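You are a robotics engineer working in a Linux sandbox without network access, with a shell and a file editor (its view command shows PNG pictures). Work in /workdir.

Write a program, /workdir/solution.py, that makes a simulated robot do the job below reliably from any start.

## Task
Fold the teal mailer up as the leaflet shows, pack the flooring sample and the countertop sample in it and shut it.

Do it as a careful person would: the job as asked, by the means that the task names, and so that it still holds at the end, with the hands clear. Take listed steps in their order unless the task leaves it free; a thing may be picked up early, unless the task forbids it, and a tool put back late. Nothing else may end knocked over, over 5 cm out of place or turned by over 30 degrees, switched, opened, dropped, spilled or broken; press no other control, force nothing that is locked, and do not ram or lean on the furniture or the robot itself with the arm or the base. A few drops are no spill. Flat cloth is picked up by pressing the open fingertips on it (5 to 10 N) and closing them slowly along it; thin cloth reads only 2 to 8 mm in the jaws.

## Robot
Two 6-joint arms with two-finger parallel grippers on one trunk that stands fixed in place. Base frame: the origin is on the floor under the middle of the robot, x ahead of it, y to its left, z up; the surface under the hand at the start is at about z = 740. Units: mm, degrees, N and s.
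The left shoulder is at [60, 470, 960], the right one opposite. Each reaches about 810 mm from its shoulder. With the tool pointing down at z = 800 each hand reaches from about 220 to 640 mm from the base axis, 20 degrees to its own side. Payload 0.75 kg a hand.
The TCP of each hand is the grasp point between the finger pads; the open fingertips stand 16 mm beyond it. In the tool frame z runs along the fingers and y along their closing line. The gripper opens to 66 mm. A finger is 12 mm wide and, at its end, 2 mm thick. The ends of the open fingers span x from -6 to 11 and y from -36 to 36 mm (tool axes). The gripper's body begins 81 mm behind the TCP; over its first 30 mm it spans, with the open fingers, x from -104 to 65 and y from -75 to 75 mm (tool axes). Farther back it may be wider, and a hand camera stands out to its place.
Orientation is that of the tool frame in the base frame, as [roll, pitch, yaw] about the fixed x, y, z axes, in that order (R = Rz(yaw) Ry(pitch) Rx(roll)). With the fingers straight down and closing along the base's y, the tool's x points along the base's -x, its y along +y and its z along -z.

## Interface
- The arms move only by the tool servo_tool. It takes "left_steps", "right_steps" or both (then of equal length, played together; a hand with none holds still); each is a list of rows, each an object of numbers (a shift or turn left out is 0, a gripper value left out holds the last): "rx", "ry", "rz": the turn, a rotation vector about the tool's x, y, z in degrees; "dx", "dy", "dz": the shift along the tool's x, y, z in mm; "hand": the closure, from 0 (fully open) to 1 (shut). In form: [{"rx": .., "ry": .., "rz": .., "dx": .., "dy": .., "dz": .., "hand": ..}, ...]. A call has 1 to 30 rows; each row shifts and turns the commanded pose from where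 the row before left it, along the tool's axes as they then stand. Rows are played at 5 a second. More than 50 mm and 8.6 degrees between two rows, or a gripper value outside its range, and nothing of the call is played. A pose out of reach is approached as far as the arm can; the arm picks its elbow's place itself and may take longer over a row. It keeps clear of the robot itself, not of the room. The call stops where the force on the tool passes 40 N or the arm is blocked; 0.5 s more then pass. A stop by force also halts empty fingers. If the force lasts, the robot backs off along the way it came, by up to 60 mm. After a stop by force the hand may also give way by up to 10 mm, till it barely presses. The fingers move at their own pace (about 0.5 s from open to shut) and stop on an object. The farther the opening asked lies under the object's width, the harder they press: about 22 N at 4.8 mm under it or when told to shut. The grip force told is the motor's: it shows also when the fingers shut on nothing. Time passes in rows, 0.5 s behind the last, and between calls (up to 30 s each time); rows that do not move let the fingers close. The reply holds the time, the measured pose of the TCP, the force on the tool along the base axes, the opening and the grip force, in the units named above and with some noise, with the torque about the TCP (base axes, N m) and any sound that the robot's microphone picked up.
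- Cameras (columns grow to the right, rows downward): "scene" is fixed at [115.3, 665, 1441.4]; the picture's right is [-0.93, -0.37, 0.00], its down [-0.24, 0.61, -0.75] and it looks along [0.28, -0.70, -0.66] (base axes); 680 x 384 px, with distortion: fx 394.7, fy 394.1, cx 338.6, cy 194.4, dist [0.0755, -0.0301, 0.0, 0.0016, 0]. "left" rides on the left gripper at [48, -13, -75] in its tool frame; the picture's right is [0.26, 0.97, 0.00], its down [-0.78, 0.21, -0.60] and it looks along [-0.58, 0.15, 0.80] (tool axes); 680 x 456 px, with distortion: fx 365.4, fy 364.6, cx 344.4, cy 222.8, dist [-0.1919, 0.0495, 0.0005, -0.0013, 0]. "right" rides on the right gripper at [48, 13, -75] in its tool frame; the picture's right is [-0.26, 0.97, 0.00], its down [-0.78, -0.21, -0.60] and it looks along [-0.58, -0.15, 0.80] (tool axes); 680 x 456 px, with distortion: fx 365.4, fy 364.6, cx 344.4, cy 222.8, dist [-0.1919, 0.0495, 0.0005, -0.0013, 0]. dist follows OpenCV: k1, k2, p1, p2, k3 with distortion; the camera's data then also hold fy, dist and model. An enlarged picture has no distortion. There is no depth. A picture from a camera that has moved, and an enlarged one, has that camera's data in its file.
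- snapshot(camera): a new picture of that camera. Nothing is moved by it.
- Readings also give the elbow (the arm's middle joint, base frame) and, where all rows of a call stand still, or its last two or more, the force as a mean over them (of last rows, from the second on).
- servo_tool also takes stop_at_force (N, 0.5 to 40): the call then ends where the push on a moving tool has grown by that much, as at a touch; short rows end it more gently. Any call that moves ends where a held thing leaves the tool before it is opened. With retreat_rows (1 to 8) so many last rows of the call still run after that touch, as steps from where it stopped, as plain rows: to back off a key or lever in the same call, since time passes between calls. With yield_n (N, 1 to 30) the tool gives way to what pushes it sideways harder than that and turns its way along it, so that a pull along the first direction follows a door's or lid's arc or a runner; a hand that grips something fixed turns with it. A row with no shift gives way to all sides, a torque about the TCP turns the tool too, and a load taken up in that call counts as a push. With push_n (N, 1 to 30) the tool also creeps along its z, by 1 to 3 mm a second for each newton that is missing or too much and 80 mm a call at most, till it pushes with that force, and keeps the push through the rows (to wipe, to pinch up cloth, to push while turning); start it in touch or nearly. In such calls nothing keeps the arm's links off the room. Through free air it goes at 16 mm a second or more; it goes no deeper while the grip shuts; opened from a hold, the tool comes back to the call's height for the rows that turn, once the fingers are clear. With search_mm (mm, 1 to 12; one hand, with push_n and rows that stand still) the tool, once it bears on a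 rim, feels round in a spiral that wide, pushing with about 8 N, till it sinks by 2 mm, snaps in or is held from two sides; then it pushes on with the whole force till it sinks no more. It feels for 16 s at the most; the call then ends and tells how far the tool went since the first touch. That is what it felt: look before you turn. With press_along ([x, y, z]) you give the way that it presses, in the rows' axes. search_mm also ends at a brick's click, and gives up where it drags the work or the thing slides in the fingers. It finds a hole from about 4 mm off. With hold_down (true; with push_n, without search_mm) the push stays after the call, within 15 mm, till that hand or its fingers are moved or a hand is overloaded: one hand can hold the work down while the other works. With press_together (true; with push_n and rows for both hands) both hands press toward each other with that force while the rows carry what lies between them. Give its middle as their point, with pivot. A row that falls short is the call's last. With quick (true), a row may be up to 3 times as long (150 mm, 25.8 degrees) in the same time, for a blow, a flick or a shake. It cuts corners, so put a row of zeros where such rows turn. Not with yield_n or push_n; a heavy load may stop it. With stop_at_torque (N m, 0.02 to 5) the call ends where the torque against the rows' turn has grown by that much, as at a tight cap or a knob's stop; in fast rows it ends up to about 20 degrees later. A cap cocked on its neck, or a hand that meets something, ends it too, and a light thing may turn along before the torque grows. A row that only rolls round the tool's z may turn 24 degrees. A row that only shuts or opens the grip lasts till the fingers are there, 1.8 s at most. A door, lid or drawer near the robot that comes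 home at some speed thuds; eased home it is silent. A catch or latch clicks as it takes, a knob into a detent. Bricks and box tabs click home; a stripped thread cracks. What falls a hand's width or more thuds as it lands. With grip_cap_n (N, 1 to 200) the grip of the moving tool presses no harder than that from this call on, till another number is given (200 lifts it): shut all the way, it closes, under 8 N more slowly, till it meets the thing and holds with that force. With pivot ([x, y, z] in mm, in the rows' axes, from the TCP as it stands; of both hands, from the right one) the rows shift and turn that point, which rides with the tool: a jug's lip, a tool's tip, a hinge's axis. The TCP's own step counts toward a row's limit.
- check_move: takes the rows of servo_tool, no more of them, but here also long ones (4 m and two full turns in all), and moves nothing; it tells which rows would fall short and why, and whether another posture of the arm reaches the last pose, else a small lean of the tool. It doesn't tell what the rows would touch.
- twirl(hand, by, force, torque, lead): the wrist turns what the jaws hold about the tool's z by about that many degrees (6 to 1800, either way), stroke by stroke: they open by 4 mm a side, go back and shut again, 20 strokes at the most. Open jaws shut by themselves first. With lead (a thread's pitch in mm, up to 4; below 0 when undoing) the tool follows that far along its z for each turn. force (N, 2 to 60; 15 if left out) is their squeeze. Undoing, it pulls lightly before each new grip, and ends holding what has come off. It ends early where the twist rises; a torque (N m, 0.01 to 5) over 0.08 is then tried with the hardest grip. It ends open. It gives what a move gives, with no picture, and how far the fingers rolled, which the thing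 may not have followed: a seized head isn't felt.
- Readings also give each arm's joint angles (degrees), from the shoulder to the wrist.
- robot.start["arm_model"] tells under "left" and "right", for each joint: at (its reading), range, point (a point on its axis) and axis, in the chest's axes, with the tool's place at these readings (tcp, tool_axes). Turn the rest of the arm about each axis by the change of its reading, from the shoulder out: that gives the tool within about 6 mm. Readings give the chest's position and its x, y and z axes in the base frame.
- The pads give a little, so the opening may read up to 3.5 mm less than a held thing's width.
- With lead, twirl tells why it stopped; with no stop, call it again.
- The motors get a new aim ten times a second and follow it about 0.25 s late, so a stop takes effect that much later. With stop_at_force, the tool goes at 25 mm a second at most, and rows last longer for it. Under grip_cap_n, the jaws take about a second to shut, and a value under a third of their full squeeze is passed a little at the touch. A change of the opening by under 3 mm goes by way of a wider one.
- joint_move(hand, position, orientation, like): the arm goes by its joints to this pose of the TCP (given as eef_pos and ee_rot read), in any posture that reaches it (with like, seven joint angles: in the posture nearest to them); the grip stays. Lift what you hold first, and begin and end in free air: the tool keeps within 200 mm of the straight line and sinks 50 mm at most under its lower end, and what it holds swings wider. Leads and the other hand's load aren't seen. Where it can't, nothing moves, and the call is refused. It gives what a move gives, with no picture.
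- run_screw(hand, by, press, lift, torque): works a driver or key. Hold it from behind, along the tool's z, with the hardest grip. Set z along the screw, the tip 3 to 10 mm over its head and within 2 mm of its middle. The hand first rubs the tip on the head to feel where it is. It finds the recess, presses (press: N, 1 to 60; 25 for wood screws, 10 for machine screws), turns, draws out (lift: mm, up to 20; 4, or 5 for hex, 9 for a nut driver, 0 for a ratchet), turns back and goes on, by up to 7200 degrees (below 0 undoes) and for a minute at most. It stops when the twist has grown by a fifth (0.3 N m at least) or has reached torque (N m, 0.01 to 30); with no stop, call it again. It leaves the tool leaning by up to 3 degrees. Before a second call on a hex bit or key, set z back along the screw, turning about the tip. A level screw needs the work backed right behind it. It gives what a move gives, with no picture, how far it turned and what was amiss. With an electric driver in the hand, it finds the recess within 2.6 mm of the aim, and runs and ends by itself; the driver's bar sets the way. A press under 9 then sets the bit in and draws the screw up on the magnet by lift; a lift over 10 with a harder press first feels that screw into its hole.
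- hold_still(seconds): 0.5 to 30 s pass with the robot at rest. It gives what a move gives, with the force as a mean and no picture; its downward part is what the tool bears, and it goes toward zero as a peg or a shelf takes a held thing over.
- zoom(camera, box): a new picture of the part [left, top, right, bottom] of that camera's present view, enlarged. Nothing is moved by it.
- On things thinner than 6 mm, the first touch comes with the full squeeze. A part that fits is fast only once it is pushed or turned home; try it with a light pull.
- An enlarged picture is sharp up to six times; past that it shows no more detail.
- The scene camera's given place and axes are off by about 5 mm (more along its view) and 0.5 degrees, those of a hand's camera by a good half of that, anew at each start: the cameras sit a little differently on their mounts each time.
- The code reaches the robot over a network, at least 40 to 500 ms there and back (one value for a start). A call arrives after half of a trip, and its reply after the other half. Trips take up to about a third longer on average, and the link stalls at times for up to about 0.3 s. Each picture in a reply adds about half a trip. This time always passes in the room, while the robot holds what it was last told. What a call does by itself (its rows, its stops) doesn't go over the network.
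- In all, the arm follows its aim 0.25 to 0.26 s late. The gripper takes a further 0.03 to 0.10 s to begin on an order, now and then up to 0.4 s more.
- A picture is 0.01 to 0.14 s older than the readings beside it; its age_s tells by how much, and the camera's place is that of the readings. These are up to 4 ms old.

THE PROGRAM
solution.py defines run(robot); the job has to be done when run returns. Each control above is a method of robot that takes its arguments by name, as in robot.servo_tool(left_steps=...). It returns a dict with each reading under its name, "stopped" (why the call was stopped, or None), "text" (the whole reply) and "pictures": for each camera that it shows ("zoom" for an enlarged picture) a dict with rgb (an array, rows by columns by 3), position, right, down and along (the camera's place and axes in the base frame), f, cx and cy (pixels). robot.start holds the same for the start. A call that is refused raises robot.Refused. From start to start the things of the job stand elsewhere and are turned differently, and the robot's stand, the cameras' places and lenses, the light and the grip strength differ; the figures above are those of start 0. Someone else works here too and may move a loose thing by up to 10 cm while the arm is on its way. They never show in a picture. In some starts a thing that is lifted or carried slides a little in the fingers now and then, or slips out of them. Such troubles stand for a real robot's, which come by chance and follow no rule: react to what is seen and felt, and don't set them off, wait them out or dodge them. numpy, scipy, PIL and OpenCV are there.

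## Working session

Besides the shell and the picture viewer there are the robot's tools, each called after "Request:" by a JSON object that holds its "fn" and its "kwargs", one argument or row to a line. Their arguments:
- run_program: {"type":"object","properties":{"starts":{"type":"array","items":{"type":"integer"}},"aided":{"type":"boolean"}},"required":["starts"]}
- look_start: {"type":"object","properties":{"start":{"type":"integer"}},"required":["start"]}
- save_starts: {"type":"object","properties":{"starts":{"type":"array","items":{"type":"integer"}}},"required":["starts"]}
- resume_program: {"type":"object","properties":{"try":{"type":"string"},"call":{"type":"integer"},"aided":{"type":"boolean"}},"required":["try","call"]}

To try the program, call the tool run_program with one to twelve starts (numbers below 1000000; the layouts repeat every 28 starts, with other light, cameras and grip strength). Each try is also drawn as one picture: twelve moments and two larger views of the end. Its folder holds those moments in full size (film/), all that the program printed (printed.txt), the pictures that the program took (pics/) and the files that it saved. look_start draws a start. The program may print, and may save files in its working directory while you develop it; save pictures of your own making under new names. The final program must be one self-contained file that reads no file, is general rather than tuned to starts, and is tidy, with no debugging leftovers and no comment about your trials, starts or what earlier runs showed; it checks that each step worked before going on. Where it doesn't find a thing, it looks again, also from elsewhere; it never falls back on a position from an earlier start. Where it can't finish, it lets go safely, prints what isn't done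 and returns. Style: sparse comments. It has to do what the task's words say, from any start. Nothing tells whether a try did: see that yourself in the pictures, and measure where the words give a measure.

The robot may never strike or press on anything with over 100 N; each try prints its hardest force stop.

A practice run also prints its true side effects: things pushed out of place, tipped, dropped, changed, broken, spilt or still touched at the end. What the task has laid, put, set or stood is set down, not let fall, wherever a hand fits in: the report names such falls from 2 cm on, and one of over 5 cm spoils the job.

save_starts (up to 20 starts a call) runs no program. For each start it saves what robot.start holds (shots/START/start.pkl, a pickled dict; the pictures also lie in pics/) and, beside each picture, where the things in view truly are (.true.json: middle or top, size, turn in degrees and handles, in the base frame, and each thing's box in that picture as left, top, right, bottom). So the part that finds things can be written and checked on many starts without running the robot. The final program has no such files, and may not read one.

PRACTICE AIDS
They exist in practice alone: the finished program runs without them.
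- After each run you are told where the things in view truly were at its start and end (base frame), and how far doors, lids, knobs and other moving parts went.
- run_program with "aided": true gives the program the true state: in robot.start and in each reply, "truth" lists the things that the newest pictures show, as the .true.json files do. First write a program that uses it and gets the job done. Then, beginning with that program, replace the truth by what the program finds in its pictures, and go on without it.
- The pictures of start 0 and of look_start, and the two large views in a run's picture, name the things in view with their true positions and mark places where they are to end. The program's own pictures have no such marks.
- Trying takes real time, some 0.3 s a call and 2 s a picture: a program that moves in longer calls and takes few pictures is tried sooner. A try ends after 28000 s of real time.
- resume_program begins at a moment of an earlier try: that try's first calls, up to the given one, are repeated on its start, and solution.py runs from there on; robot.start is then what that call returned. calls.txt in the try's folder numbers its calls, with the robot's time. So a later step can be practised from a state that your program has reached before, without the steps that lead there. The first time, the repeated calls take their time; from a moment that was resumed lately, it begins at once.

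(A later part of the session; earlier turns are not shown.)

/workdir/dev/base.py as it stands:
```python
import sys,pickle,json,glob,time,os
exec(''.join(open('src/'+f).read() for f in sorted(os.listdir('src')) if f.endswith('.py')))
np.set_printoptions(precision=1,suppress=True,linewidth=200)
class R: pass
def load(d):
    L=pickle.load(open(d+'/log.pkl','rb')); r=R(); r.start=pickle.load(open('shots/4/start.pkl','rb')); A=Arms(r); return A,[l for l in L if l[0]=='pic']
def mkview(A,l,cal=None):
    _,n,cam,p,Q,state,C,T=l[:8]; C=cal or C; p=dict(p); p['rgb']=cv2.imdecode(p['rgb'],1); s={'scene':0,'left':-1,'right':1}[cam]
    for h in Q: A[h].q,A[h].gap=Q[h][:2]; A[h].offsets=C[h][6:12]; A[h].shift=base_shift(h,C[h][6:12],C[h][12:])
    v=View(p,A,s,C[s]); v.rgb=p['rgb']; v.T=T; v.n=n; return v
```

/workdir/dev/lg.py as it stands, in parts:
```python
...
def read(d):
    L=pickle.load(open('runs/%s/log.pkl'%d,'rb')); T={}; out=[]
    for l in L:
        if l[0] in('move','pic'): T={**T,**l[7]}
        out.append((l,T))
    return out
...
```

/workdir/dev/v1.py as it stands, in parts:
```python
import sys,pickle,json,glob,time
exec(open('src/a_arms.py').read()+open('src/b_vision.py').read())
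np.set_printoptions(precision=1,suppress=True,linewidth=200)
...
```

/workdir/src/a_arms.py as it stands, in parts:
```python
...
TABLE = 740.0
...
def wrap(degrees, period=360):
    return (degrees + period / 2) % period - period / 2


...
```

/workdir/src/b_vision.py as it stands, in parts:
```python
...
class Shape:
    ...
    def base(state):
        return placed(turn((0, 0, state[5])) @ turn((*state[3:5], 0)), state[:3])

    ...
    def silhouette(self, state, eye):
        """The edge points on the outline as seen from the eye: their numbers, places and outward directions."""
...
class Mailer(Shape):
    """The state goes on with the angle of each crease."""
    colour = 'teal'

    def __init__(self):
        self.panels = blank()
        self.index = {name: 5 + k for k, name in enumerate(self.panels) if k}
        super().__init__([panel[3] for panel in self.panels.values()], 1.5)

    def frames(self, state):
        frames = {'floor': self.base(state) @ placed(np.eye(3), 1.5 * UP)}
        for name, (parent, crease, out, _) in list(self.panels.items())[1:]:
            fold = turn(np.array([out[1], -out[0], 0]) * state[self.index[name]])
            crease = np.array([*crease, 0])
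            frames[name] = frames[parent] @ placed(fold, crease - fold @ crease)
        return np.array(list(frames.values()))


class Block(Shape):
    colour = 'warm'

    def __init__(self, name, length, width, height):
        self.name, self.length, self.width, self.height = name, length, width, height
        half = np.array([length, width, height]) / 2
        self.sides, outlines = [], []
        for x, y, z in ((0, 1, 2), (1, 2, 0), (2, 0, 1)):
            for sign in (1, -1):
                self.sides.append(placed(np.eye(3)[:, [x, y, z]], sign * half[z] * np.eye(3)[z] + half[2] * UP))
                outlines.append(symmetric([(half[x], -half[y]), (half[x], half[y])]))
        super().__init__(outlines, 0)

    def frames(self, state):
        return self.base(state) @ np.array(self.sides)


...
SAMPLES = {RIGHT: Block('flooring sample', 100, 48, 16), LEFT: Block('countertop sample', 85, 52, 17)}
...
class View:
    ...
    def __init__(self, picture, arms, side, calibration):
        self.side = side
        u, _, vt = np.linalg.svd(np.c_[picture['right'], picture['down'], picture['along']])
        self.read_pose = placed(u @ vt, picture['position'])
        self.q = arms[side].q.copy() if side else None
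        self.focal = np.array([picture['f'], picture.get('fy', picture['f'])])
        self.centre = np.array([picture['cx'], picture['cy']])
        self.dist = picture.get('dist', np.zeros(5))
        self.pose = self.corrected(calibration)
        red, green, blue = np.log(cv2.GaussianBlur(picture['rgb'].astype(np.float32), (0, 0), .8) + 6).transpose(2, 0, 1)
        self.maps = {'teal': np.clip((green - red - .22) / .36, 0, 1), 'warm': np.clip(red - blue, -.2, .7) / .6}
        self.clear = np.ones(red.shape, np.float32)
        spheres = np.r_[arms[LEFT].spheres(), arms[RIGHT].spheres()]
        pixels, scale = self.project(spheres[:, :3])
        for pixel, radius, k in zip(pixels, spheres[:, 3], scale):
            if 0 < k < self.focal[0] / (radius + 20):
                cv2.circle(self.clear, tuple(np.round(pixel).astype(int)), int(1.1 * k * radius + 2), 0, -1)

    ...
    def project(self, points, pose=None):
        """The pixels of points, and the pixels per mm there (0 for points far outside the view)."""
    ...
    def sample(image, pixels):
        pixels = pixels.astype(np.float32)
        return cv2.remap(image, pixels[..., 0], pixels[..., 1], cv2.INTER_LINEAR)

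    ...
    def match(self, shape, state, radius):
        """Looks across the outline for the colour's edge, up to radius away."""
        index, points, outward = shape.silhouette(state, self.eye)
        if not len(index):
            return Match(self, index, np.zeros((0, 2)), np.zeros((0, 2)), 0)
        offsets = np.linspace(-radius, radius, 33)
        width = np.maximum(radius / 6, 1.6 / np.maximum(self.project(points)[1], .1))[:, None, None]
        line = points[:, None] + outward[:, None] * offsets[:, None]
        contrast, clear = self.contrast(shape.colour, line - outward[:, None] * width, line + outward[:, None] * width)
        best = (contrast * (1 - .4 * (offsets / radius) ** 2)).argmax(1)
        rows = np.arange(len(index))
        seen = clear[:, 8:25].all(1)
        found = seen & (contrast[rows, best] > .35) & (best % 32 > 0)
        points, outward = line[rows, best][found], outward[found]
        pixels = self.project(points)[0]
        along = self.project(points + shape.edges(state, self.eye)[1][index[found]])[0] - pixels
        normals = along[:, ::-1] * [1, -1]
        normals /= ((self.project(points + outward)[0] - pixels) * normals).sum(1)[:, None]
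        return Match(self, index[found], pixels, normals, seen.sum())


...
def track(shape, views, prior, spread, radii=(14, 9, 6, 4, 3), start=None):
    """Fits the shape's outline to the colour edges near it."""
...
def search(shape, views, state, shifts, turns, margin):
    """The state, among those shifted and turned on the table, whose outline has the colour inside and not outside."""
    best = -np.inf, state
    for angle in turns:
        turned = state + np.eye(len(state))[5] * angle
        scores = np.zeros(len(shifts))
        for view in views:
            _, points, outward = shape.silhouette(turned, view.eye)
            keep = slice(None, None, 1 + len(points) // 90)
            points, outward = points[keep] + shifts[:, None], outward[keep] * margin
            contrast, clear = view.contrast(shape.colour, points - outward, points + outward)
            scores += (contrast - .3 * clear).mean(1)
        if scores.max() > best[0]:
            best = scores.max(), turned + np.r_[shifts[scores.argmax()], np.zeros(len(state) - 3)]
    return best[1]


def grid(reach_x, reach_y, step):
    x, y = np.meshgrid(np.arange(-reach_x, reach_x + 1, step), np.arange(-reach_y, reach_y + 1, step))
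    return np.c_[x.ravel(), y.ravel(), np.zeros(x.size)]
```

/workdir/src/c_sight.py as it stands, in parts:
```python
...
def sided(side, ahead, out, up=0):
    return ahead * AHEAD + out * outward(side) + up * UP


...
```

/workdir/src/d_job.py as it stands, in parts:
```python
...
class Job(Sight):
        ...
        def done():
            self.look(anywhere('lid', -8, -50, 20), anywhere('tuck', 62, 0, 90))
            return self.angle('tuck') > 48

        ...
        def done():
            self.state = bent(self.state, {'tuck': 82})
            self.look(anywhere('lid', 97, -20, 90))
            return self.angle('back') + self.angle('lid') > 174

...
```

View /workdir/dev/t1.png

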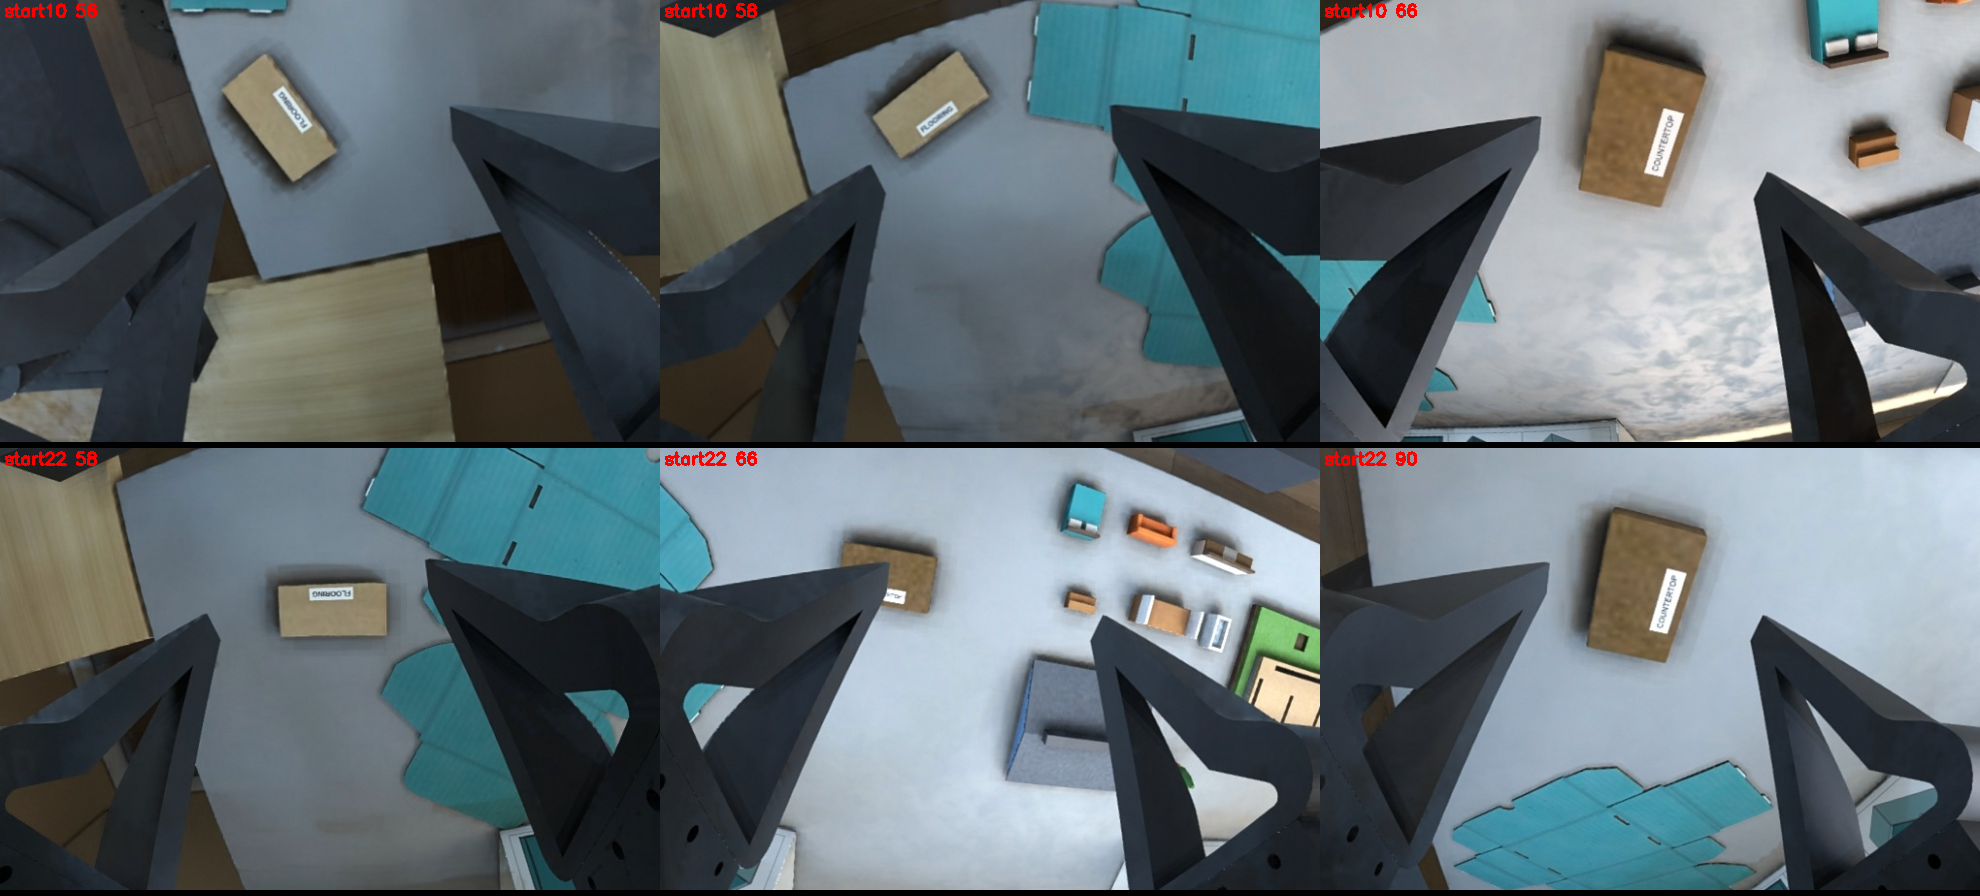

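```bash
cd /workdir; cat > dev/v8.py <<'E'
exec(open('dev/base.py').read())
for run in ['078_start10','078_start22','078_start17','078_start4','078_start25']:
    A,P=load('runs/'+run); done={}
    for l in P:
        if l[2]=='scene' or not any(w[0] in('find_sample','grasp') for w in l[8]): continue
        v=mkview(A,l); r,g,b=np.log(cv2.GaussianBlur(v.rgb.astype(np.float32),(0,0),.8)+6).transpose(2,0,1); w=r-b
        for sh in SAMPLES.values():
            t=v.T.get(sh.name)
            if not t or done.get(sh.name,0)>1: continue
            st=np.r_[t['centre'][:2],740,0,0,t['yaw']]; f=track(sh,[v],st,np.array([8,8,.5,0,0,10]),(9,6,4,3))
            i,p,o=sh.silhouette(f.state,v.eye); out=[]
            for d in(-4,-2,2,4,30):
                px=v.project(p+o*d)[0][None]; c=v.sample(v.clear,px)[0]>.99
                if c.sum()<25: break
                out.append(np.percentile(v.sample(w,px)[0][c],(15,50,85)).round(2))
            else:
                done[sh.name]=done.get(sh.name,0)+1; print(run[4:],l[1],sh.name[:5],'med %.2f'%np.median(w[v.clear>.5]),*['%.2f/%.2f/%.2f '%tuple(x) for x in out],'%.2f'%f.share)
E
python3 dev/v8.py
```

```text
start10 56 floor med -0.17 0.22/0.27/0.30  0.18/0.23/0.26  -0.14/-0.07/0.20  -0.20/-0.17/0.05  -0.24/-0.23/-0.19  0.60
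start10 58 floor med -0.18 0.20/0.24/0.27  0.15/0.20/0.23  -0.15/-0.09/0.18  -0.20/-0.17/0.02  -0.26/-0.22/-0.19  0.73
start10 64 count med -0.02 0.59/0.62/0.68  0.47/0.49/0.60  0.06/0.14/0.19  0.03/0.07/0.15  -0.05/-0.04/-0.03  0.97
start10 66 count med -0.04 0.42/0.63/0.70  0.20/0.58/0.66  0.02/0.09/0.15  0.00/0.06/0.13  -0.04/-0.04/-0.02  0.88
start22 56 floor med -0.15 0.07/0.25/0.32  0.06/0.23/0.29  -0.11/-0.03/0.15  -0.14/-0.06/0.03  -0.21/-0.16/-0.15  0.48
start22 58 floor med -0.15 0.05/0.28/0.34  0.11/0.23/0.27  -0.08/0.00/0.20  -0.13/-0.07/0.05  -0.22/-0.19/-0.14  0.47
start22 66 count med -0.14 0.45/0.49/0.51  0.35/0.42/0.46  -0.07/0.01/0.08  -0.10/-0.07/-0.00  -0.16/-0.15/-0.13  0.94
start22 68 count med -0.14 0.38/0.49/0.55  0.33/0.41/0.47  -0.14/-0.06/0.02  -0.14/-0.09/0.02  -0.17/-0.16/-0.14  0.98
start17 56 floor med -0.15 0.14/0.29/0.35  0.19/0.26/0.30  -0.10/-0.06/0.02  -0.15/-0.11/-0.08  -0.21/-0.18/-0.14  0.78
start17 62 count med -0.03 0.59/0.67/0.74  0.51/0.56/0.65  0.08/0.14/0.18  0.03/0.08/0.11  -0.03/-0.02/-0.02  1.00
start17 64 count med -0.08 0.50/0.66/0.71  0.47/0.56/0.63  0.02/0.09/0.11  -0.01/0.03/0.06  -0.05/-0.03/-0.02  0.99
start4 56 floor med -0.17 0.13/0.18/0.24  0.09/0.18/0.22  -0.15/-0.00/0.07  -0.18/-0.06/0.01  -0.26/-0.24/-0.23  0.18
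start4 58 floor med -0.20 0.10/0.22/0.24  0.07/0.17/0.21  -0.15/-0.02/0.10  -0.20/-0.11/0.01  -0.27/-0.24/-0.19  0.33
start4 64 count med -0.15 0.36/0.50/0.56  0.33/0.40/0.47  -0.09/-0.03/0.03  -0.12/-0.09/-0.01  -0.17/-0.15/-0.13  0.98
start4 68 count med -0.15 0.38/0.50/0.55  0.33/0.41/0.46  -0.09/-0.03/0.03  -0.13/-0.09/-0.03  -0.17/-0.15/-0.13  0.98
start25 56 floor med -0.18 0.15/0.24/0.29  0.10/0.20/0.26  -0.06/0.01/0.09  -0.09/-0.02/0.03  -0.22/-0.19/-0.18  0.42
start25 58 floor med -0.14 -0.07/0.23/0.27  0.07/0.20/0.27  -0.07/0.02/0.17  -0.12/0.02/0.09  -0.23/-0.21/-0.16  0.41
start25 60 count med -0.21 -0.13/0.08/0.43  -0.12/0.01/0.37  -0.10/-0.06/0.14  -0.10/-0.08/0.06  -0.44/-0.15/-0.10  0.37
start25 64 count med -0.06 0.49/0.53/0.62  0.36/0.40/0.46  -0.04/-0.01/0.06  -0.09/-0.04/0.00  -0.11/-0.07/-0.03  1.00
```

```bash
cd /workdir; for s in 4 22 25 17; do python3 dev/lg.py "078_start$s" m 250 450 | grep "sweep_front_ear" | grep -v halt | cut -c1-150; done; grep -n "gap" runs/074_start4/printed.txt | head -5; grep -n -i "wing" runs/074_start4/printed.txt | cut -c1-200 | head -30
```

```text
291 nt_ear>sweep_front_ear R(114,-83,31 e-2,-1,-0 F-1,0,7 g0.1) M322,-2,742/-88/0 Rfe=2  
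292 nt_ear>sweep_front_ear R(63,-52,30 e-0,1,-1 F9,-3,2 g32.3) M322,-2,742/-88/0 f=90 Rfe=147  
293 nt_ear>sweep_front_ear R(59,-52,29 e4,6,-2 F5,5,4 g6.0) M323,-1,742/-87/0 Rfe=172  
294 nt_ear>sweep_front_ear R(93,-45,99 e-0,2,-2 F-0,1,-6 g44.0) M323,-1,742/-87/0 Rfe=101  
309 nt_ear>sweep_front_ear L(-115,-83,31 e1,-0,-0 F-1,1,7 g0.0) M320,-1,742/-87/0 Lfe=5  
310 nt_ear>sweep_front_ear L(-63,-51,30 e-0,2,-1 F-8,-3,2 g32.4) M320,-2,742/-87/0 Lfe=144  
311 nt_ear>sweep_front_ear L(-59,-53,29 e-4,5,-2 F-12,1,5 g6.3) M322,-3,742/-88/0 f=90 Lfe=172  
312 nt_ear>sweep_front_ear L(-92,-43,101 e1,3,-0 F-0,-1,-5 g44.4) M322,-3,742/-88/0 Lfe=101  
422 nt_ear>sweep_front_ear R(117,-84,33 e1,-1,2 F-1,1,4 g0.0) M323,-3,742/-86/0 Rfe=-0  
423 nt_ear>sweep_front_ear R(65,-52,30 e2,0,-1 F8,-4,2 g32.6) M323,-3,742/-86/0 Rfe=143  
424 nt_ear>sweep_front_ear R(60,-53,29 e5,4,-2 F2,3,3 g5.8) M324,-1,742/-85/0 Rfe=172  
425 nt_ear>sweep_front_ear R(93,-43,101 e-1,3,0 F1,-1,-5 g44.5) M324,-1,742/-86/0 Rfe=101  
440 nt_ear>sweep_front_ear L(-113,-83,33 e3,-1,2 F-0,0,8 g0.0) M323,-2,742/-85/0 Lfe=9  
441 nt_ear>sweep_front_ear L(-62,-53,31 e1,-0,-0 F-9,-2,2 g32.7) M323,-2,742/-86/0 Lfe=145  
442 nt_ear>sweep_front_ear L(-59,-54,30 e-4,3,-1 F-13,1,9 g6.2) M324,-4,742/-87/0 Lfe=172  
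443 nt_ear>sweep_front_ear L(-92,-47,103 e1,-0,2 F-2,0,-5 g44.7) M324,-4,742/-87/0 Lfe=101  
264 nt_ear>sweep_front_ear R(115,-83,33 e-1,-1,2 F-0,0,6 g0.0) M318,-7,742/-87/0 Rfe=1  
265 nt_ear>sweep_front_ear R(65,-51,30 e1,1,-1 F8,-4,2 g33.1) M319,-6,742/-87/0 Rfe=143  
266 nt_ear>sweep_front_ear R(61,-53,30 e6,5,-1 F4,4,4 g5.6) M320,-5,742/-86/0 Rfe=172  
267 nt_ear>sweep_front_ear R(94,-44,100 e1,2,-1 F1,-0,-5 g44.4) M320,-5,742/-86/0 Rfe=101  
282 nt_ear>sweep_front_ear L(-113,-85,32 e3,-2,1 F1,0,7 g0.1) M319,-5,742/-86/0 Lfe=-1  
283 nt_ear>sweep_front_ear L(-61,-52,30 e2,1,-1 F-8,-2,2 g32.6) M319,-5,742/-86/0 Lfe=148  
284 nt_ear>sweep_front_ear L(-59,-54,30 e-4,4,-1 F-14,-0,9 g6.2) M320,-6,742/-87/0 Lfe=172  
285 nt_ear>sweep_front_ear L(-91,-46,100 e2,0,-1 F-1,1,-6 g44.0) M320,-6,742/-87/0 Lfe=101  
339 nt_ear>sweep_front_ear R(114,-82,47 e-3,0,16 F1,1,2 g0.0) M326,-1,742/-87/0 f=90 Rfe=-15 stopped in row 29 (right hand): the force on the tool pas
374 nt_ear>sweep_front_ear R(116,-83,32 e0,-0,1 F0,0,6 g0.0) M325,1,742/-90/0 Rfe=-0  
375 nt_ear>sweep_front_ear R(65,-52,30 e1,1,-1 F8,-3,1 g32.5) M325,1,742/-90/0 f=89 Rfe=143  
376 nt_ear>sweep_front_ear R(61,-52,29 e6,5,-2 F10,2,7 g5.7) M326,2,742/-89/0 Rfe=172  
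377 nt_ear>sweep_front_ear R(93,-45,101 e-0,1,0 F-0,-1,-5 g44.8) M326,2,742/-89/0 Rfe=101  
392 nt_ear>sweep_front_ear L(-112,-84,49 e4,-1,18 F-1,-0,0 g0.0) M326,-1,742/-89/0 Lfe=-17 stopped in row 30 (left hand): the force on the tool passed
2:245 carried r tip (84.8 1.2 28.1) e (0.3 0.0 0.7) F (8.2 -5.5 0.8) M333,4,749/-89/2 bw=85 fw=90 lbe=90 lfe=90 liw=86 low=90 lwt=93 rbe=90 rfe=90 riw=86 row=90 rwt=95 gap 8.6
4:254 grasp r tip (338.5 95.6 1.5) e (0.5 -0.4 -1.9) F (-0.1 2.4 7.8) M332,1,741/-90/0 lbe=90 lfe=90 liw=86 low=90 lwt=93 rbe=90 riw=86 row=90 rwt=94 gap 47.2
5:257 over r tip (0.5 3.3 87.9) e (0.5 -0.7 -2.1) F (-6.8 3.2 -2.9) M332,1,741/-90/0 bw=85 fw=90 l=-32 lbe=90 liw=86 low=90 lwt=93 rbe=90 rfe=90 riw=86 row=90 rwt=94 gap 47.2
6:258 down r tip (-1.2 2.5 4.7) e (-1.2 -1.5 1.3) F (2.9 -2.0 7.5) M332,1,741/-90/0 bw=85 fw=90 lbe=90 lfe=90 liw=86 low=90 lwt=93 rbe=90 rfe=90 riw=86 row=90 rwt=94 gap 47.2
8:265 grasp l tip (-348.9 2.0 7.6) e (0.1 2.0 0.8) F (-0.9 0.2 6.9) M332,1,741/-90/0 lbe=90 lfe=90 low=90 rfe=90 riw=86 row=90 rwt=94 gap 50.9
16:== wingR from call 277
18:283 wing r tip (114.6 73.2 117.8) e (3.1 5.1 -0.8) F (-0.5 9.5 -5.8) M342,-2,745/-91/4 bw=85 fw=89 lbe=90 lfe=90 liw=86 low=90 lwt=93 rbe=90 rfe=90 rlwg=31 row=90 rwt=94 gap 63.6
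19:284 wing r tip (71.7 54.1 120.6) e (0.7 3.4 0.5) F (6.9 -5.9 3.4) M342,-2,745/-91/3 fw=89 lfe=90 liw=86 low=90 lwt=93 rbe=90 rfe=90 riw=86 rlwg=110 row=90 rwt=94 gap 52.6
20:285 wing r tip (52.6 57.5 120.2) e (0.5 1.4 0.5) F (7.2 -7.1 2.3) M342,-1,743/-90/2 fw=88 l=-8 lfe=90 liw=86 low=90 lwt=93 rbe=90 riw=86 rlwg=131 row=90 rwt=94 tf=63 gap 41.4
23:== wingL from call 289
25:295 wing l tip (-114.5 72.5 120.9) e (-3.0 4.3 2.3) F (-0.5 9.8 -3.9) M345,-1,743/-90/1 bw=85 fw=88 lbe=90 lfe=90 llwg=42 low=90 lwt=93 rbe=90 rfe=90 riw=86 row=90 rwt=94
26:296 wing l tip (-72.2 55.1 122.0) e (-1.2 4.4 1.8) F (-5.3 -4.5 2.7) M345,-1,742/-90/0 fw=87 l=-3 lbe=90 liw=86 llwg=106 low=90 lwt=93 rfe=90 riw=86 row=90 rwt=94 tf=62 gap 51.9
27:297 wing l tip (-52.5 58.1 121.5) e (-0.4 2.1 1.9) F (-5.9 -6.0 3.3) M345,-1,742/-90/0 fw=87 l=-7 lbe=90 liw=86 llwg=130 low=90 lwt=93 rfe=90 riw=86 row=90 rwt=94 tf=62 gap 41.9
```

```bash
cd /workdir; python3 dev/lg.py "078_start4" m 225 251 both | grep "press_on\|fold\|calm" | grep -v "slide\|pry" | cut -c1-190; python3 dev/lg.py "078_start25" m 195 224 both | grep "calm\|>fold" | cut -c1-190; grep -A14 "== foldF" runs/056_start4/printed.txt | cut -c1-200
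```

```text
232 fold_front>press_on R(51,-55,79 e-1,-0,-3 F-4,8,-3 g65.8) L(-39,18,91 e1,0,1 F-7,-1,3 g0.0) M339,19,742/-59/0   
236 fold_front>press_on R(51,-56,80 e-1,-1,-2 F-3,6,-3 g65.8) L(-38,18,10 e2,-0,2 F-3,-2,4 g0.0) M339,19,741/-59/0   
237 ld_front>press_on>land R(51,-56,80 e-1,-0,-2 F-3,6,-2 g65.8) L(-36,18,10 e4,0,4 F-3,-2,7 g0.0) M339,19,742/-59/0   
238 ld_front>press_on>land R(51,-56,80 e-1,-0,-2 F-3,6,-4 g65.8) L(-35,18,10 e5,0,7 F-4,-2,11 g0.0) M339,19,742/-59/0 Lbe=105  
239 ld_front>press_on>land R(51,-56,80 e-1,-1,-2 F-2,5,-2 g65.8) L(-37,19,8 e-2,1,-2 F3,-3,27 g0.0) M339,19,742/-59/0   
240 fold_front>calm R(51,-56,81 e-1,-1,-1 F-2,5,-3 g65.8) L(-37,18,8 e-2,0,-2 F1,-1,15 g0.0) M339,20,742/-59/0   
241 fold_front>fold R(54,-124,1 e-1,-3,1 F5,-17,13 g65.8) L(-37,18,9 e-2,0,-2 F1,-3,15 g0.0) M339,20,742/-59/0   
242 fold_front>fold R(58,-84,41 e3,-74,14 F6,-15,1 g65.8) L(-40,23,3 e-5,5,-7 F-1,3,13 g0.0) M341,35,741/-53/0 f=45 Lbe=102  
243 fold_front>fold R(56,-22,44 e1,-13,17 F3,-14,5 g65.8) L(-40,23,3 e-5,5,-7 F0,2,10 g0.0) M341,35,741/-53/0 f=112  
244 fold_front>fold R(57,-8,25 e2,2,-2 F6,-16,15 g65.8) L(-40,23,3 e-5,5,-7 F1,2,10 g0.0) M341,35,741/-53/0 f=143 Rfe=-15 Lfe=-15  
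245 fold_front>fold>wait R(57,-7,24 e2,3,-3 F2,-10,12 g65.8) L(-40,23,3 e-5,5,-7 F0,3,12 g0.0) M341,35,741/-53/0 f=146 Rfe=-25 Lfe=-25  
246 fold_front>fold R(53,-76,109 e-2,0,-2 F0,-0,-5 g65.8) L(-40,23,3 e-5,5,-7 F-2,2,12 g0.0) M341,35,741/-53/0 f=86 Rfe=-10 Lfe=-10  
247 fold_front>lift R(53,-75,110 e-2,0,-1 F1,1,-6 g65.8) L(-33,18,91 e1,0,1 F-1,-0,-5 g0.0) M341,35,742/-53/0   
248 fold_front>rest R(228,-163,168 e-0,-0,-2 F-2,8,-2 g65.8) L(-215,112,171 e-2,1,1 F6,2,-1 g66.1) M341,35,742/-53/0   
213 fold_front>calm R(52,-55,83 e0,0,0 F-2,5,-2 g66.1) L(-36,18,9 e-3,-0,-1 F1,-2,18 g0.2) M333,13,742/-58/0   
214 fold_front>fold R(56,-125,1 e1,-4,1 F5,-18,17 g66.1) L(-36,18,8 e-3,0,-1 F1,-2,17 g0.2) M333,13,742/-58/0   
215 fold_front>fold R(60,-85,41 e5,-76,14 F6,-14,2 g66.1) L(-39,22,3 e-6,5,-7 F-1,2,11 g0.2) M337,27,741/-52/0 f=43 Lbe=120  
216 fold_front>fold R(57,-23,46 e2,-13,19 F3,-11,5 g66.1) L(-39,22,3 e-6,5,-7 F2,2,12 g0.2) M337,27,741/-52/0 f=110  
217 fold_front>fold R(57,-7,26 e2,3,-1 F6,-17,15 g66.1) L(-39,23,3 e-6,5,-7 F1,2,12 g0.2) M337,27,741/-52/0 f=143 Rfe=-15 Lfe=-15  
218 fold_front>fold>wait R(57,-6,24 e2,4,-3 F3,-9,12 g66.1) L(-39,23,3 e-6,5,-7 F1,3,12 g0.2) M337,27,741/-52/0 f=146 Rfe=-26 Lfe=-26  
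219 fold_front>fold R(57,-75,109 e2,1,-1 F-1,0,-6 g66.1) L(-39,22,3 e-6,5,-7 F-0,3,13 g0.2) M337,27,741/-52/0 f=87 Rfe=-11 Lfe=-11  
== foldF from call 88
94 edge r tip (54.0 -121.6 -2.3) e (-1.0 -1.0 0.2) F (5.2 -14.5 14.4) M355,21,742/-62/0 fw=7 lbe=109 rbe=102
97 flat r tip (56.7 -4.4 22.2) e (1.7 4.5 -0.6) F (8.1 -18.0 17.4) M361,28,741/-59/0 fw=146 lbe=102 rbe=102 rfe=-24
99 front wall 5 flat 146 151 M361,29,741/-59/0 fw=89 lbe=102 rbe=102 rfe=-21
== dragC from call 100
107 drag M355,1,742/-79/0 fw=89 lbe=102 lwt=1 rbe=102 rfe=-21
115 drag M346,-2,742/-86/0 fw=89 lbe=102 lwt=1 rbe=102 rfe=-21
122 drag M343,-2,742/-88/0 fw=89 lbe=102 lwt=1 rbe=102 rfe=-21
== earR from call 122
126 wall l tip (-41.6 -58.6 40.6) e (0.1 -0.2 -0.4) F (-5.3 -4.4 10.4) M345,-3,742/-88/0 fw=84 lbe=102 lwt=1 rbe=102 rfe=-21 gap 2.2
128 ear r tip (109.9 -46.7 26.0) e (-2.6 3.9 0.4) F (7.8 -4.7 1.9) M346,-3,742/-88/0 fw=84 lbe=102 lwt=1 rbe=102 rfe=63 gap 37.0
129 ear r tip (74.5 -45.1 26.8) e (-6.4 2.0 1.3) F (6.7 -4.3 3.0) M346,-3,742/-88/0 fw=84 lbe=102 lwt=1 rbe=102 rfe=116 gap 44.1
130 ear r tip (61.5 -49.5 24.3) e (-1.7 3.3 -1.2) F (8.4 -3.9 2.8) M346,-3,742/-88/0 fw=84 lbe=102 lwt=1 rbe=102 rfe=141 gap 33.0
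131 pinch r tip (54.3 -54.4 24.2) e (-0.7 3.1 -1.3) F (-3.4 4.1 -0.2) M347,-2,742/-88/0 fw=84 lbe=102 lwt=1 rbe=102 rfe=172 gap 6.9
132 done r tip (91.8 -43.7 94.0) e (-1.3 2.9 -1.5) F (0.1 -0.4 -5.9) M347,-2,742/-88/0 fw=84 lbe=102 lwt=1 rbe=102 rfe=100 gap 44.8
```

```bash
cd /workdir; python3 dev/lg.py "078_start4" f 395 480 | cut -c1-170; python3 dev/lg.py "078_start25" f 370 460 | cut -c1-170;  python3 dev/lg.py "078_start22" f 560 660 | cut -c1-170; python3 dev/pv.py 078_start22 570,571,572,612,613,614
```

```text
== 078_start4
   398 lean_lid_back>look 0.1,-1.0,0.7 hits 220 0.99 f 92/87 Ri 7/12 Lbe 99/88
398 t827 M309,23,742/-74/0  -> [11 right side wall]
   409 old_side>look_at_side>look 0.2,-0.8,0.1 hits 139 0.85 f 92/87 Ro 28/42 Rr 55/1 Ri 55/14 Lbe 98/89
   425 old_side>look_at_side>look -0.3,0.9,-0.5 hits 158 0.89 f 92/87 Rfe 100/92 Rbe 102/91 Lbe 97/89
   428 fold_right_side>fold_side>roll_side  stopped in row 19 (right hand): the force on the tool passed
   430 !! an arm was stopped: stopped in row 19 (right hand): the force on the tool passed its limit d_right_side>fold_side>roll_side>halt>sync
   437 old_side>look_at_side>look -0.3,1.0,-0.1 hits 174 0.93 f 91/87 Rfe 100/94 Rbe 102/91 Lbe 97/89
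   442 fold_right_side>fold_side>roll_side  stopped in row 6 (right hand): the force on the tool passed 
   444 !! an arm was stopped: stopped in row 6 (right hand): the force on the tool passed its limit  d_right_side>fold_side>roll_side>halt>sync
   451 old_side>look_at_side>look 0.1,0.4,-0.4 hits 186 0.93 f 91/85 Rbe 102/91 Lbe 95/90
   456 fold_right_side>fold_side>roll_side  stopped in row 6 (right hand): the force on the tool passed 
   458 !! an arm was stopped: stopped in row 6 (right hand): the force on the tool passed its limit  d_right_side>fold_side>roll_side>halt>sync
   465 old_side>look_at_side>look 1.2,0.7,0.1 hits 194 0.88 f 91/84 Rbe 102/91 Ro 33/42
   470 fold_right_side>fold_side>roll_side  stopped in row 6 (right hand): the force on the tool passed 
   472 !! an arm was stopped: stopped in row 6 (right hand): the force on the tool passed its limit  d_right_side>fold_side>roll_side>halt>sync
   479 old_side>look_at_side>look 0.1,-1.5,-0.1 hits 206 0.88 f 91/83 Rbe 102/91 Ro 83/42 Rr 94/59 Ri 86/54
   479 !! could not lock the right side wall old_right_side>fold_side>look_at_side>look
== 078_start25
   371 lean_lid_back>look -0.6,-0.5,-0.2 hits 325 0.99 f 92/87 Lbe 101/88
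371 t759 M305,19,742/-72/0  -> [11 right side wall]
   384 old_side>look_at_side>look 0.0,-0.4,0.1 hits 277 0.95 f 92/87 Lbe 101/89
   389 fold_right_side>fold_side>roll_side  stopped in row 3 (right hand): the force on the tool passed 
   391 !! an arm was stopped: stopped in row 3 (right hand): the force on the tool passed its limit  d_right_side>fold_side>roll_side>halt>sync
   398 old_side>look_at_side>look -0.7,0.2,-0.1 hits 292 0.93 f 91/86 Rr 22/34 Ri 21/14 Lbe 101/90
   403 fold_right_side>fold_side>roll_side  stopped in row 5 (right hand): the force on the tool passed 
   405 !! an arm was stopped: stopped in row 5 (right hand): the force on the tool passed its limit  d_right_side>fold_side>roll_side>halt>sync
   412 old_side>look_at_side>look 0.4,0.4,-0.1 hits 248 0.88 f 91/87 Rfe 102/90 Rbe 100/94 Ro 86/52 Rr 94/58 Ri 86/14 Lbe 101/91
   417 fold_right_side>fold_side>roll_side  stopped in row 6 (right hand): the force on the tool passed 
   419 !! an arm was stopped: stopped in row 6 (right hand): the force on the tool passed its limit  d_right_side>fold_side>roll_side>halt>sync
   426 old_side>look_at_side>look -0.0,0.9,0.2 hits 247 0.89 Rfe 102/87 Ro 87/52 Rr 94/58 Ri 86/14 Lbe 102/92
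   431 fold_right_side>fold_side>roll_side  stopped in row 6 (right hand): the force on the tool passed 
   433 !! an arm was stopped: stopped in row 6 (right hand): the force on the tool passed its limit  d_right_side>fold_side>roll_side>halt>sync
   440 old_side>look_at_side>look -0.5,0.2,-0.0 hits 250 0.87 Rfe 102/90 Ro 87/52 Rr 94/58 Ri 86/14 Lbe 102/93
   445 fold_right_side>fold_side>roll_side  stopped in row 6 (right hand): the force on the tool passed 
   447 !! an arm was stopped: stopped in row 6 (right hand): the force on the tool passed its limit  d_right_side>fold_side>roll_side>halt>sync
   454 old_side>look_at_side>look -0.2,-0.1,0.4 hits 248 0.88 Rfe 102/96 Ro 87/52 Rr 94/58 Ri 86/14 Lbe 102/94
   454 !! could not lock the right side wall old_right_side>fold_side>look_at_side>look
== 078_start22
   562 lean_lid_back>look 0.9,-0.9,0.0 hits 354 0.99 f 92/85 Ri 10/16 Lbe 98/92
562 t1195 M311,19,741/-75/0  -> [11 right side wall]
   572 old_side>look_at_side>look 0.2,-0.8,0.4 hits 289 0.97 f 91/85 Ro 44/80 Lbe 98/93
   580 fold_right_side>fold_side>roll_side click, click 
   589 old_side>look_at_side>look 0.4,0.8,-0.3 hits 283 0.99 f 91/85 Rfe 103/90 Rbe 100/90
589 t1288 M308,19,741/-76/0  -> [12 left side wall]
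   606 fold_left_side>look 0.9,-2.9,-0.4 hits 179 0.98 f 92/85 Lbe 97/92
   614 old_side>look_at_side>look 0.7,-10.6,-0.5 hits 173 0.98 f 91/85 Ro 94/90 Lbe 97/92
   617 fold_left_side>fold_side>roll_side  stopped in row 19 (left hand): the force on the tool passed 
   619 !! an arm was stopped: stopped in row 19 (left hand): the force on the tool passed its limit  ld_left_side>fold_side>roll_side>halt>sync
   626 old_side>look_at_side>look 1.5,-8.4,-0.5 hits 143 0.95 f 91/85 t 4/-1 Lbe 97/102 Lo 49/60 Lr 25/30 Li 26/13 Lw 5/0
   634 fold_left_side>fold_side>roll_side click, click 
   643 old_side>look_at_side>look 0.5,-3.8,-0.7 hits 128 0.99 f 91/85 t 6/-1 Lfe 99/90 Lbe 97/90 Lw 5/0
   654 fold_left_side>look -0.9,-1.2,0.2 hits 257 1.00 f 90/85 t 4/-1
654 t1458 M339,2,741/-90/0  -> [13 packing the samples]
   656 floor pack>grasp 218,496,-0 true 377,-360,-101 36 0.31
   656 !! the flooring sample was moved pack>grasp
```

View /workdir/dev/t.png

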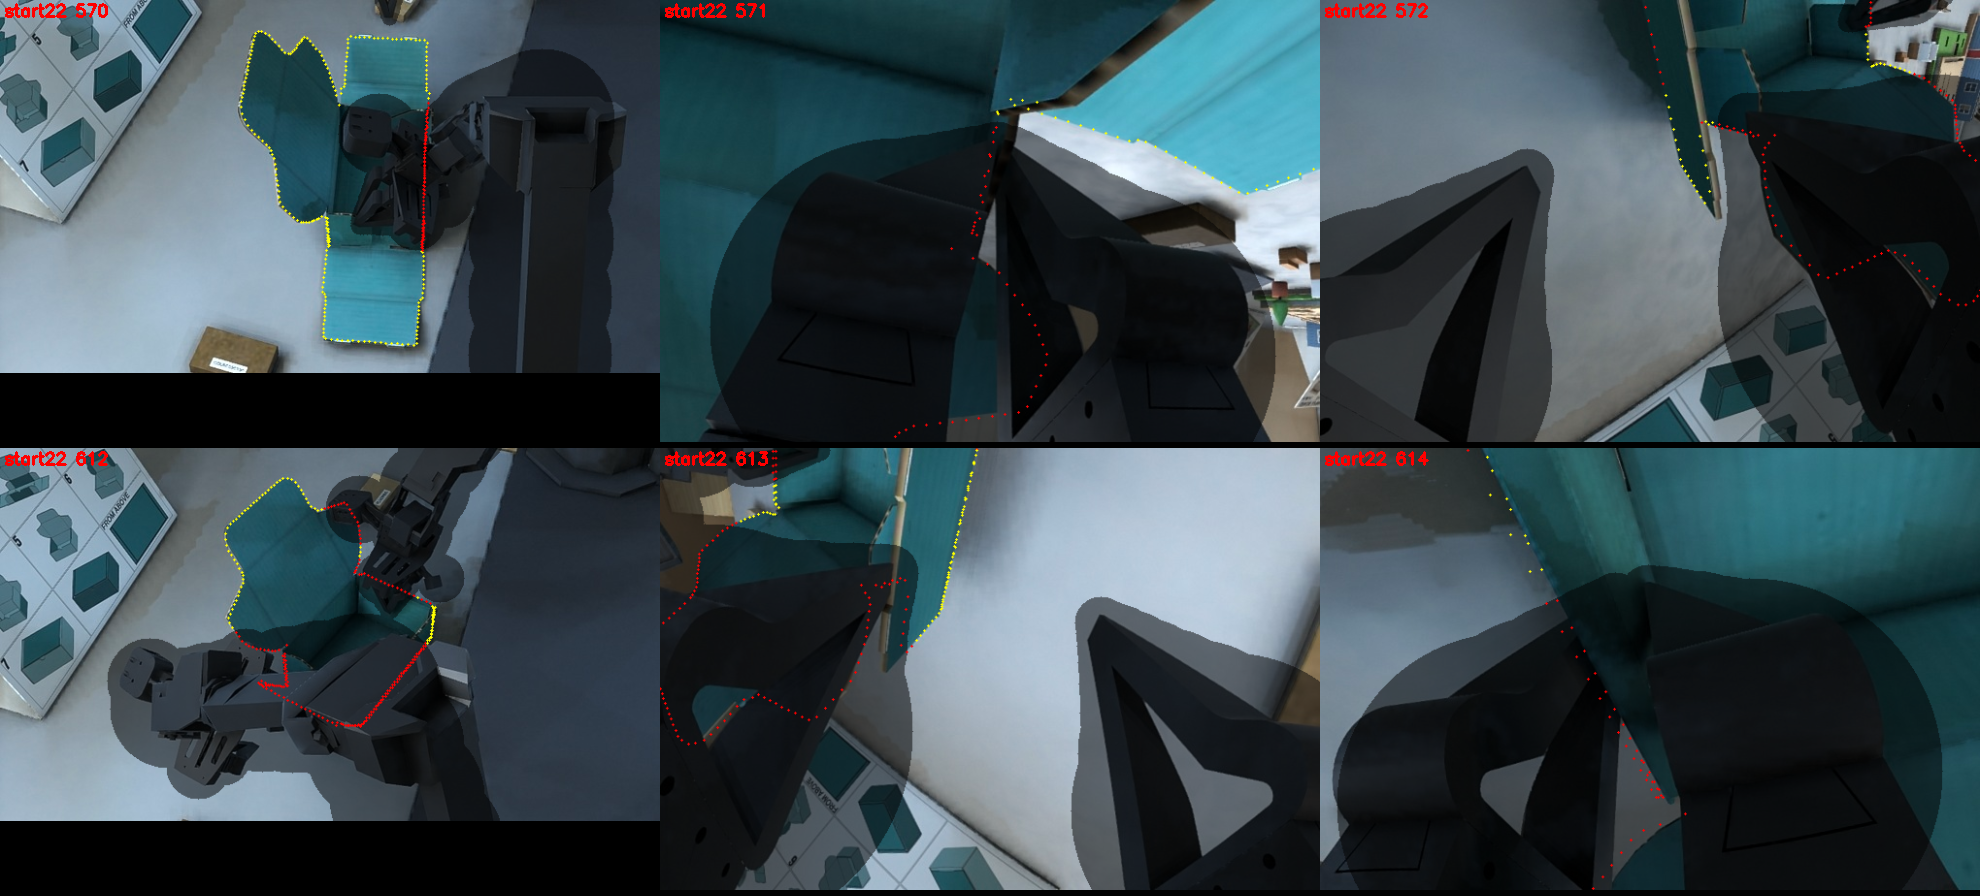

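```bash
cd /workdir; python3 - <<'E'
import re
p='src/b_vision.py'; s=open(p).read()
s=s.replace("'warm': np.clip(red - blue, -.2, .7) / .6}","'warm': np.clip(red - blue, -.3, .6) / .25}")
s=s.replace("width = np.maximum(radius / 6, 1.6 / np.maximum(self.project(points)[1], .1))[:, None, None]","width = np.maximum(radius / 6, shape.blur / np.maximum(self.project(points)[1], .1))[:, None, None]")
s=s.replace("    colour = 'teal'\n","    colour, blur = 'teal', 1.6\n").replace("    colour = 'warm'\n","    colour, blur = 'warm', 3\n")
s=s.replace("scores += (contrast - .3 * clear).mean(1)","scores += (np.minimum(contrast, 1) - .3 * clear).mean(1)")
open(p,'w').write(s)
E
cat > dev/v9.py <<'E'
exec(open('dev/base.py').read())
for run in sys.argv[1:]:
    A,P=load('runs/'+run); n=0; seen=set()
    for l in P:
        w=[x[0] for x in l[8]]
        if l[2]=='scene' or not ('find_sample' in w or 'grasp' in w): continue
        key=tuple(np.round(l[4][{'left':-1,'right':1}[l[2]]][0]/4))+(l[2],)
        if key in seen: continue
        seen.add(key); v=mkview(A,l); hand=v.side; out=[]
        t0=time.time()
        for sh in SAMPLES.values():
            st=search(sh,[v],np.r_[sided(hand,390,290,TABLE),0,0,0],grid(208,272,8),range(0,180,15),6)
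            f=track(sh,[v],st,np.array([8,8,.5,0,0,10]),(9,6,4,3)); whole=f.matches[0].tried/len(sh.silhouette(f.state,v.eye)[0])
            t=v.T.get(sh.name); e=t and (f.state[[0,1,5]]-[*t['centre'][:2],t['yaw']]); 
            out.append('%s sh%.2f wh%.2f e %s'%(sh.name[:5],f.share,whole,t and '%.0f,%.0f,%.0f'%(e[0],e[1],wrap(e[2],180))))
        print(run[4:],l[1],l[2][0],'G' if 'grasp' in w else 'F',*out,'%.1fs'%(time.time()-t0))
E
python3 dev/v9.py 078_start10 078_start22 078_start17 078_start4 078_start25
```

```text
start10 56 r F floor sh0.82 wh1.00 e -2,-2,-4 count sh0.73 wh1.00 e -42,-694,-38 1.7s
start10 58 r F floor sh0.75 wh0.92 e -4,-2,-6 count sh0.58 wh0.92 e -40,-709,-28 1.8s
start10 60 r F floor sh0.62 wh1.00 e -112,349,20 count sh0.62 wh1.00 e -150,-349,-18 1.6s
start10 64 l F floor sh1.00 wh0.29 e 7,686,-50 count sh1.00 wh0.37 e -4,-3,-0 1.6s
start10 66 l G floor sh0.56 wh1.00 e 29,701,38 count sh1.00 wh1.00 e -1,-3,0 1.6s
start10 76 r F floor sh0.62 wh1.00 e -111,349,20 count sh0.62 wh1.00 e -149,-349,-18 1.7s
start10 96 l F floor sh1.00 wh0.37 e 41,695,37 count sh1.00 wh0.37 e -6,-4,-3 1.7s
start10 124 r F floor sh0.58 wh1.00 e -112,349,21 count sh0.62 wh1.00 e -149,-350,-17 2.0s
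start22 56 r F floor sh0.94 wh0.80 e -5,-0,-1 count sh0.84 wh1.00 e 5,-618,-14 1.9s
start22 58 r F floor sh0.99 wh1.00 e -5,4,-2 count sh0.76 wh1.00 e 5,-616,-15 2.1s
start22 60 r F floor sh0.42 wh1.00 e 219,298,-82 count sh1.00 wh0.25 e 30,-587,74 2.0s
start22 64 l F floor sh0.95 wh0.37 e -158,853,-72 count sh0.95 wh0.39 e -139,242,-88 1.8s
start22 66 l F floor sh0.98 wh0.32 e -14,606,13 count sh1.00 wh0.35 e -2,3,-2 2.1s
start22 68 l G floor sh0.74 wh1.00 e -13,604,13 count sh1.00 wh1.00 e -1,1,-1 2.0s
start22 78 r F floor sh0.42 wh1.00 e 219,298,-81 count sh1.00 wh0.25 e 29,-587,74 2.0s
start22 88 l F floor sh1.00 wh0.32 e -11,607,14 count sh1.00 wh0.35 e -1,3,-2 2.1s
start22 103 l G floor sh0.71 wh1.00 e 12,658,12 count sh1.00 wh1.00 e -0,3,-0 2.2s
start22 656 l G floor sh0.33 wh1.00 e -155,857,-81 count sh0.43 wh0.80 e -104,196,2 2.0s
start22 672 l F floor sh0.72 wh0.71 e 7,669,-79 count sh1.00 wh0.64 e 0,5,-0 2.2s
start22 674 l F floor sh0.88 wh0.51 e 22,664,-80 count sh1.00 wh0.55 e 1,4,0 1.8s
start17 56 r F floor sh1.00 wh0.70 e 2,3,0 count sh1.00 wh0.76 e -81,-652,86 1.8s
start17 60 l F floor sh0.31 wh0.83 e 14,875,-11 count sh0.57 wh1.00 e -13,232,45 1.7s
start17 62 l F floor sh0.63 wh0.42 e 93,667,-64 count sh1.00 wh0.39 e -4,2,1 2.2s
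start17 64 l F floor sh0.79 wh0.83 e 76,666,-87 count sh1.00 wh0.83 e -6,1,0 1.7s
start17 66 l G floor sh0.46 wh1.00 e 76,664,-85 count sh1.00 wh1.00 e -4,-0,0 1.7s
start4 56 r F floor sh1.00 wh0.55 e -3,-1,2 count sh0.95 wh0.63 e 96,-695,46 1.8s
start4 58 r F floor sh0.99 wh0.96 e -1,3,1 count sh0.77 wh1.00 e 97,-691,47 1.9s
start4 60 r F floor sh0.71 wh1.00 e -245,320,-3 count sh0.76 wh1.00 e -149,-365,42 1.7s
start4 64 l F floor sh0.85 wh0.88 e -104,681,-44 count sh1.00 wh0.96 e -4,1,1 1.8s
start25 56 r F floor sh1.00 wh0.41 e -5,3,5 count sh0.96 wh0.39 e 133,-682,-20 1.8s
start25 58 r F floor sh0.76 wh0.81 e -11,1,-7 count sh0.92 wh0.81 e 136,-684,-22 1.9s
start25 60 r F floor sh1.00 wh0.58 e -2,8,-1 count sh0.93 wh0.67 e 127,-667,-19 1.7s
start25 64 l F floor sh0.92 wh0.69 e -139,695,21 count sh1.00 wh0.75 e -2,8,-0 1.7s
start25 68 l F floor sh0.92 wh0.69 e -139,694,21 count sh1.00 wh0.75 e -2,8,-1 1.7s
```

```bash
cd /workdir; cat > dev/v10.py <<'E'
exec(open('dev/base.py').read())
from PIL import Image
out=[]
for run,n in (('078_start10',56),('078_start10',58),('078_start25',58),('078_start22',58)):
    A,P=load('runs/'+run); l=[p for p in P if p[1]==n][0]; v=mkview(A,l); sh=SAMPLES[1]
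    st=search(sh,[v],np.r_[sided(v.side,390,290,TABLE),0,0,0],grid(208,272,8),range(0,180,15),6)
    f=track(sh,[v],st,np.array([8,8,.5,0,0,10]),(9,6,4,3)); print(st,f.state,f.spread)
    i,p,o=sh.silhouette(f.state,v.eye); px=v.project(p)[0]; c=px.mean(0).astype(int); x0,y0=max(0,c[0]-90),max(0,c[1]-90)
    col=[]
    for im in (v.rgb,np.repeat(np.clip((v.maps['warm']+1.2)*90,0,255).astype(np.uint8)[...,None],3,2)):
        im=cv2.resize(im[y0:y0+180,x0:x0+180],None,fx=2,fy=2)
        for q in px: cv2.circle(im,tuple(np.round((q-[x0,y0])*2).astype(int)),1,(255,0,0),-1)
        for q in f.matches[0].pixels: cv2.circle(im,tuple(np.round((q-[x0,y0])*2).astype(int)),1,(0,255,0),-1)
        col.append(im)
    out.append(np.vstack(col))
Image.fromarray(np.hstack(out)).save('dev/t.png')
E
python3 dev/v10.py
```

```text
[ 302. -410.  740.    0.    0.  105.] [ 306.9 -406.9  740.1    0.     0.   106.6] [0.6 0.6 0.5 0.  0.  1. ]
[ 302. -410.  740.    0.    0.  105.] [ 305.2 -407.2  740.     0.     0.   104.8] [0.6 0.6 0.5 0.  0.  1. ]
[ 350. -306.  740.    0.    0.  105.] [ 350.4 -305.9  740.     0.     0.   103.8] [0.5 0.6 0.5 0.  0.  1.1]
[ 374. -354.  740.    0.    0.   75.] [ 372.2 -355.5  740.1    0.     0.    76.6] [0.4 0.5 0.5 0.  0.  0.6]
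```

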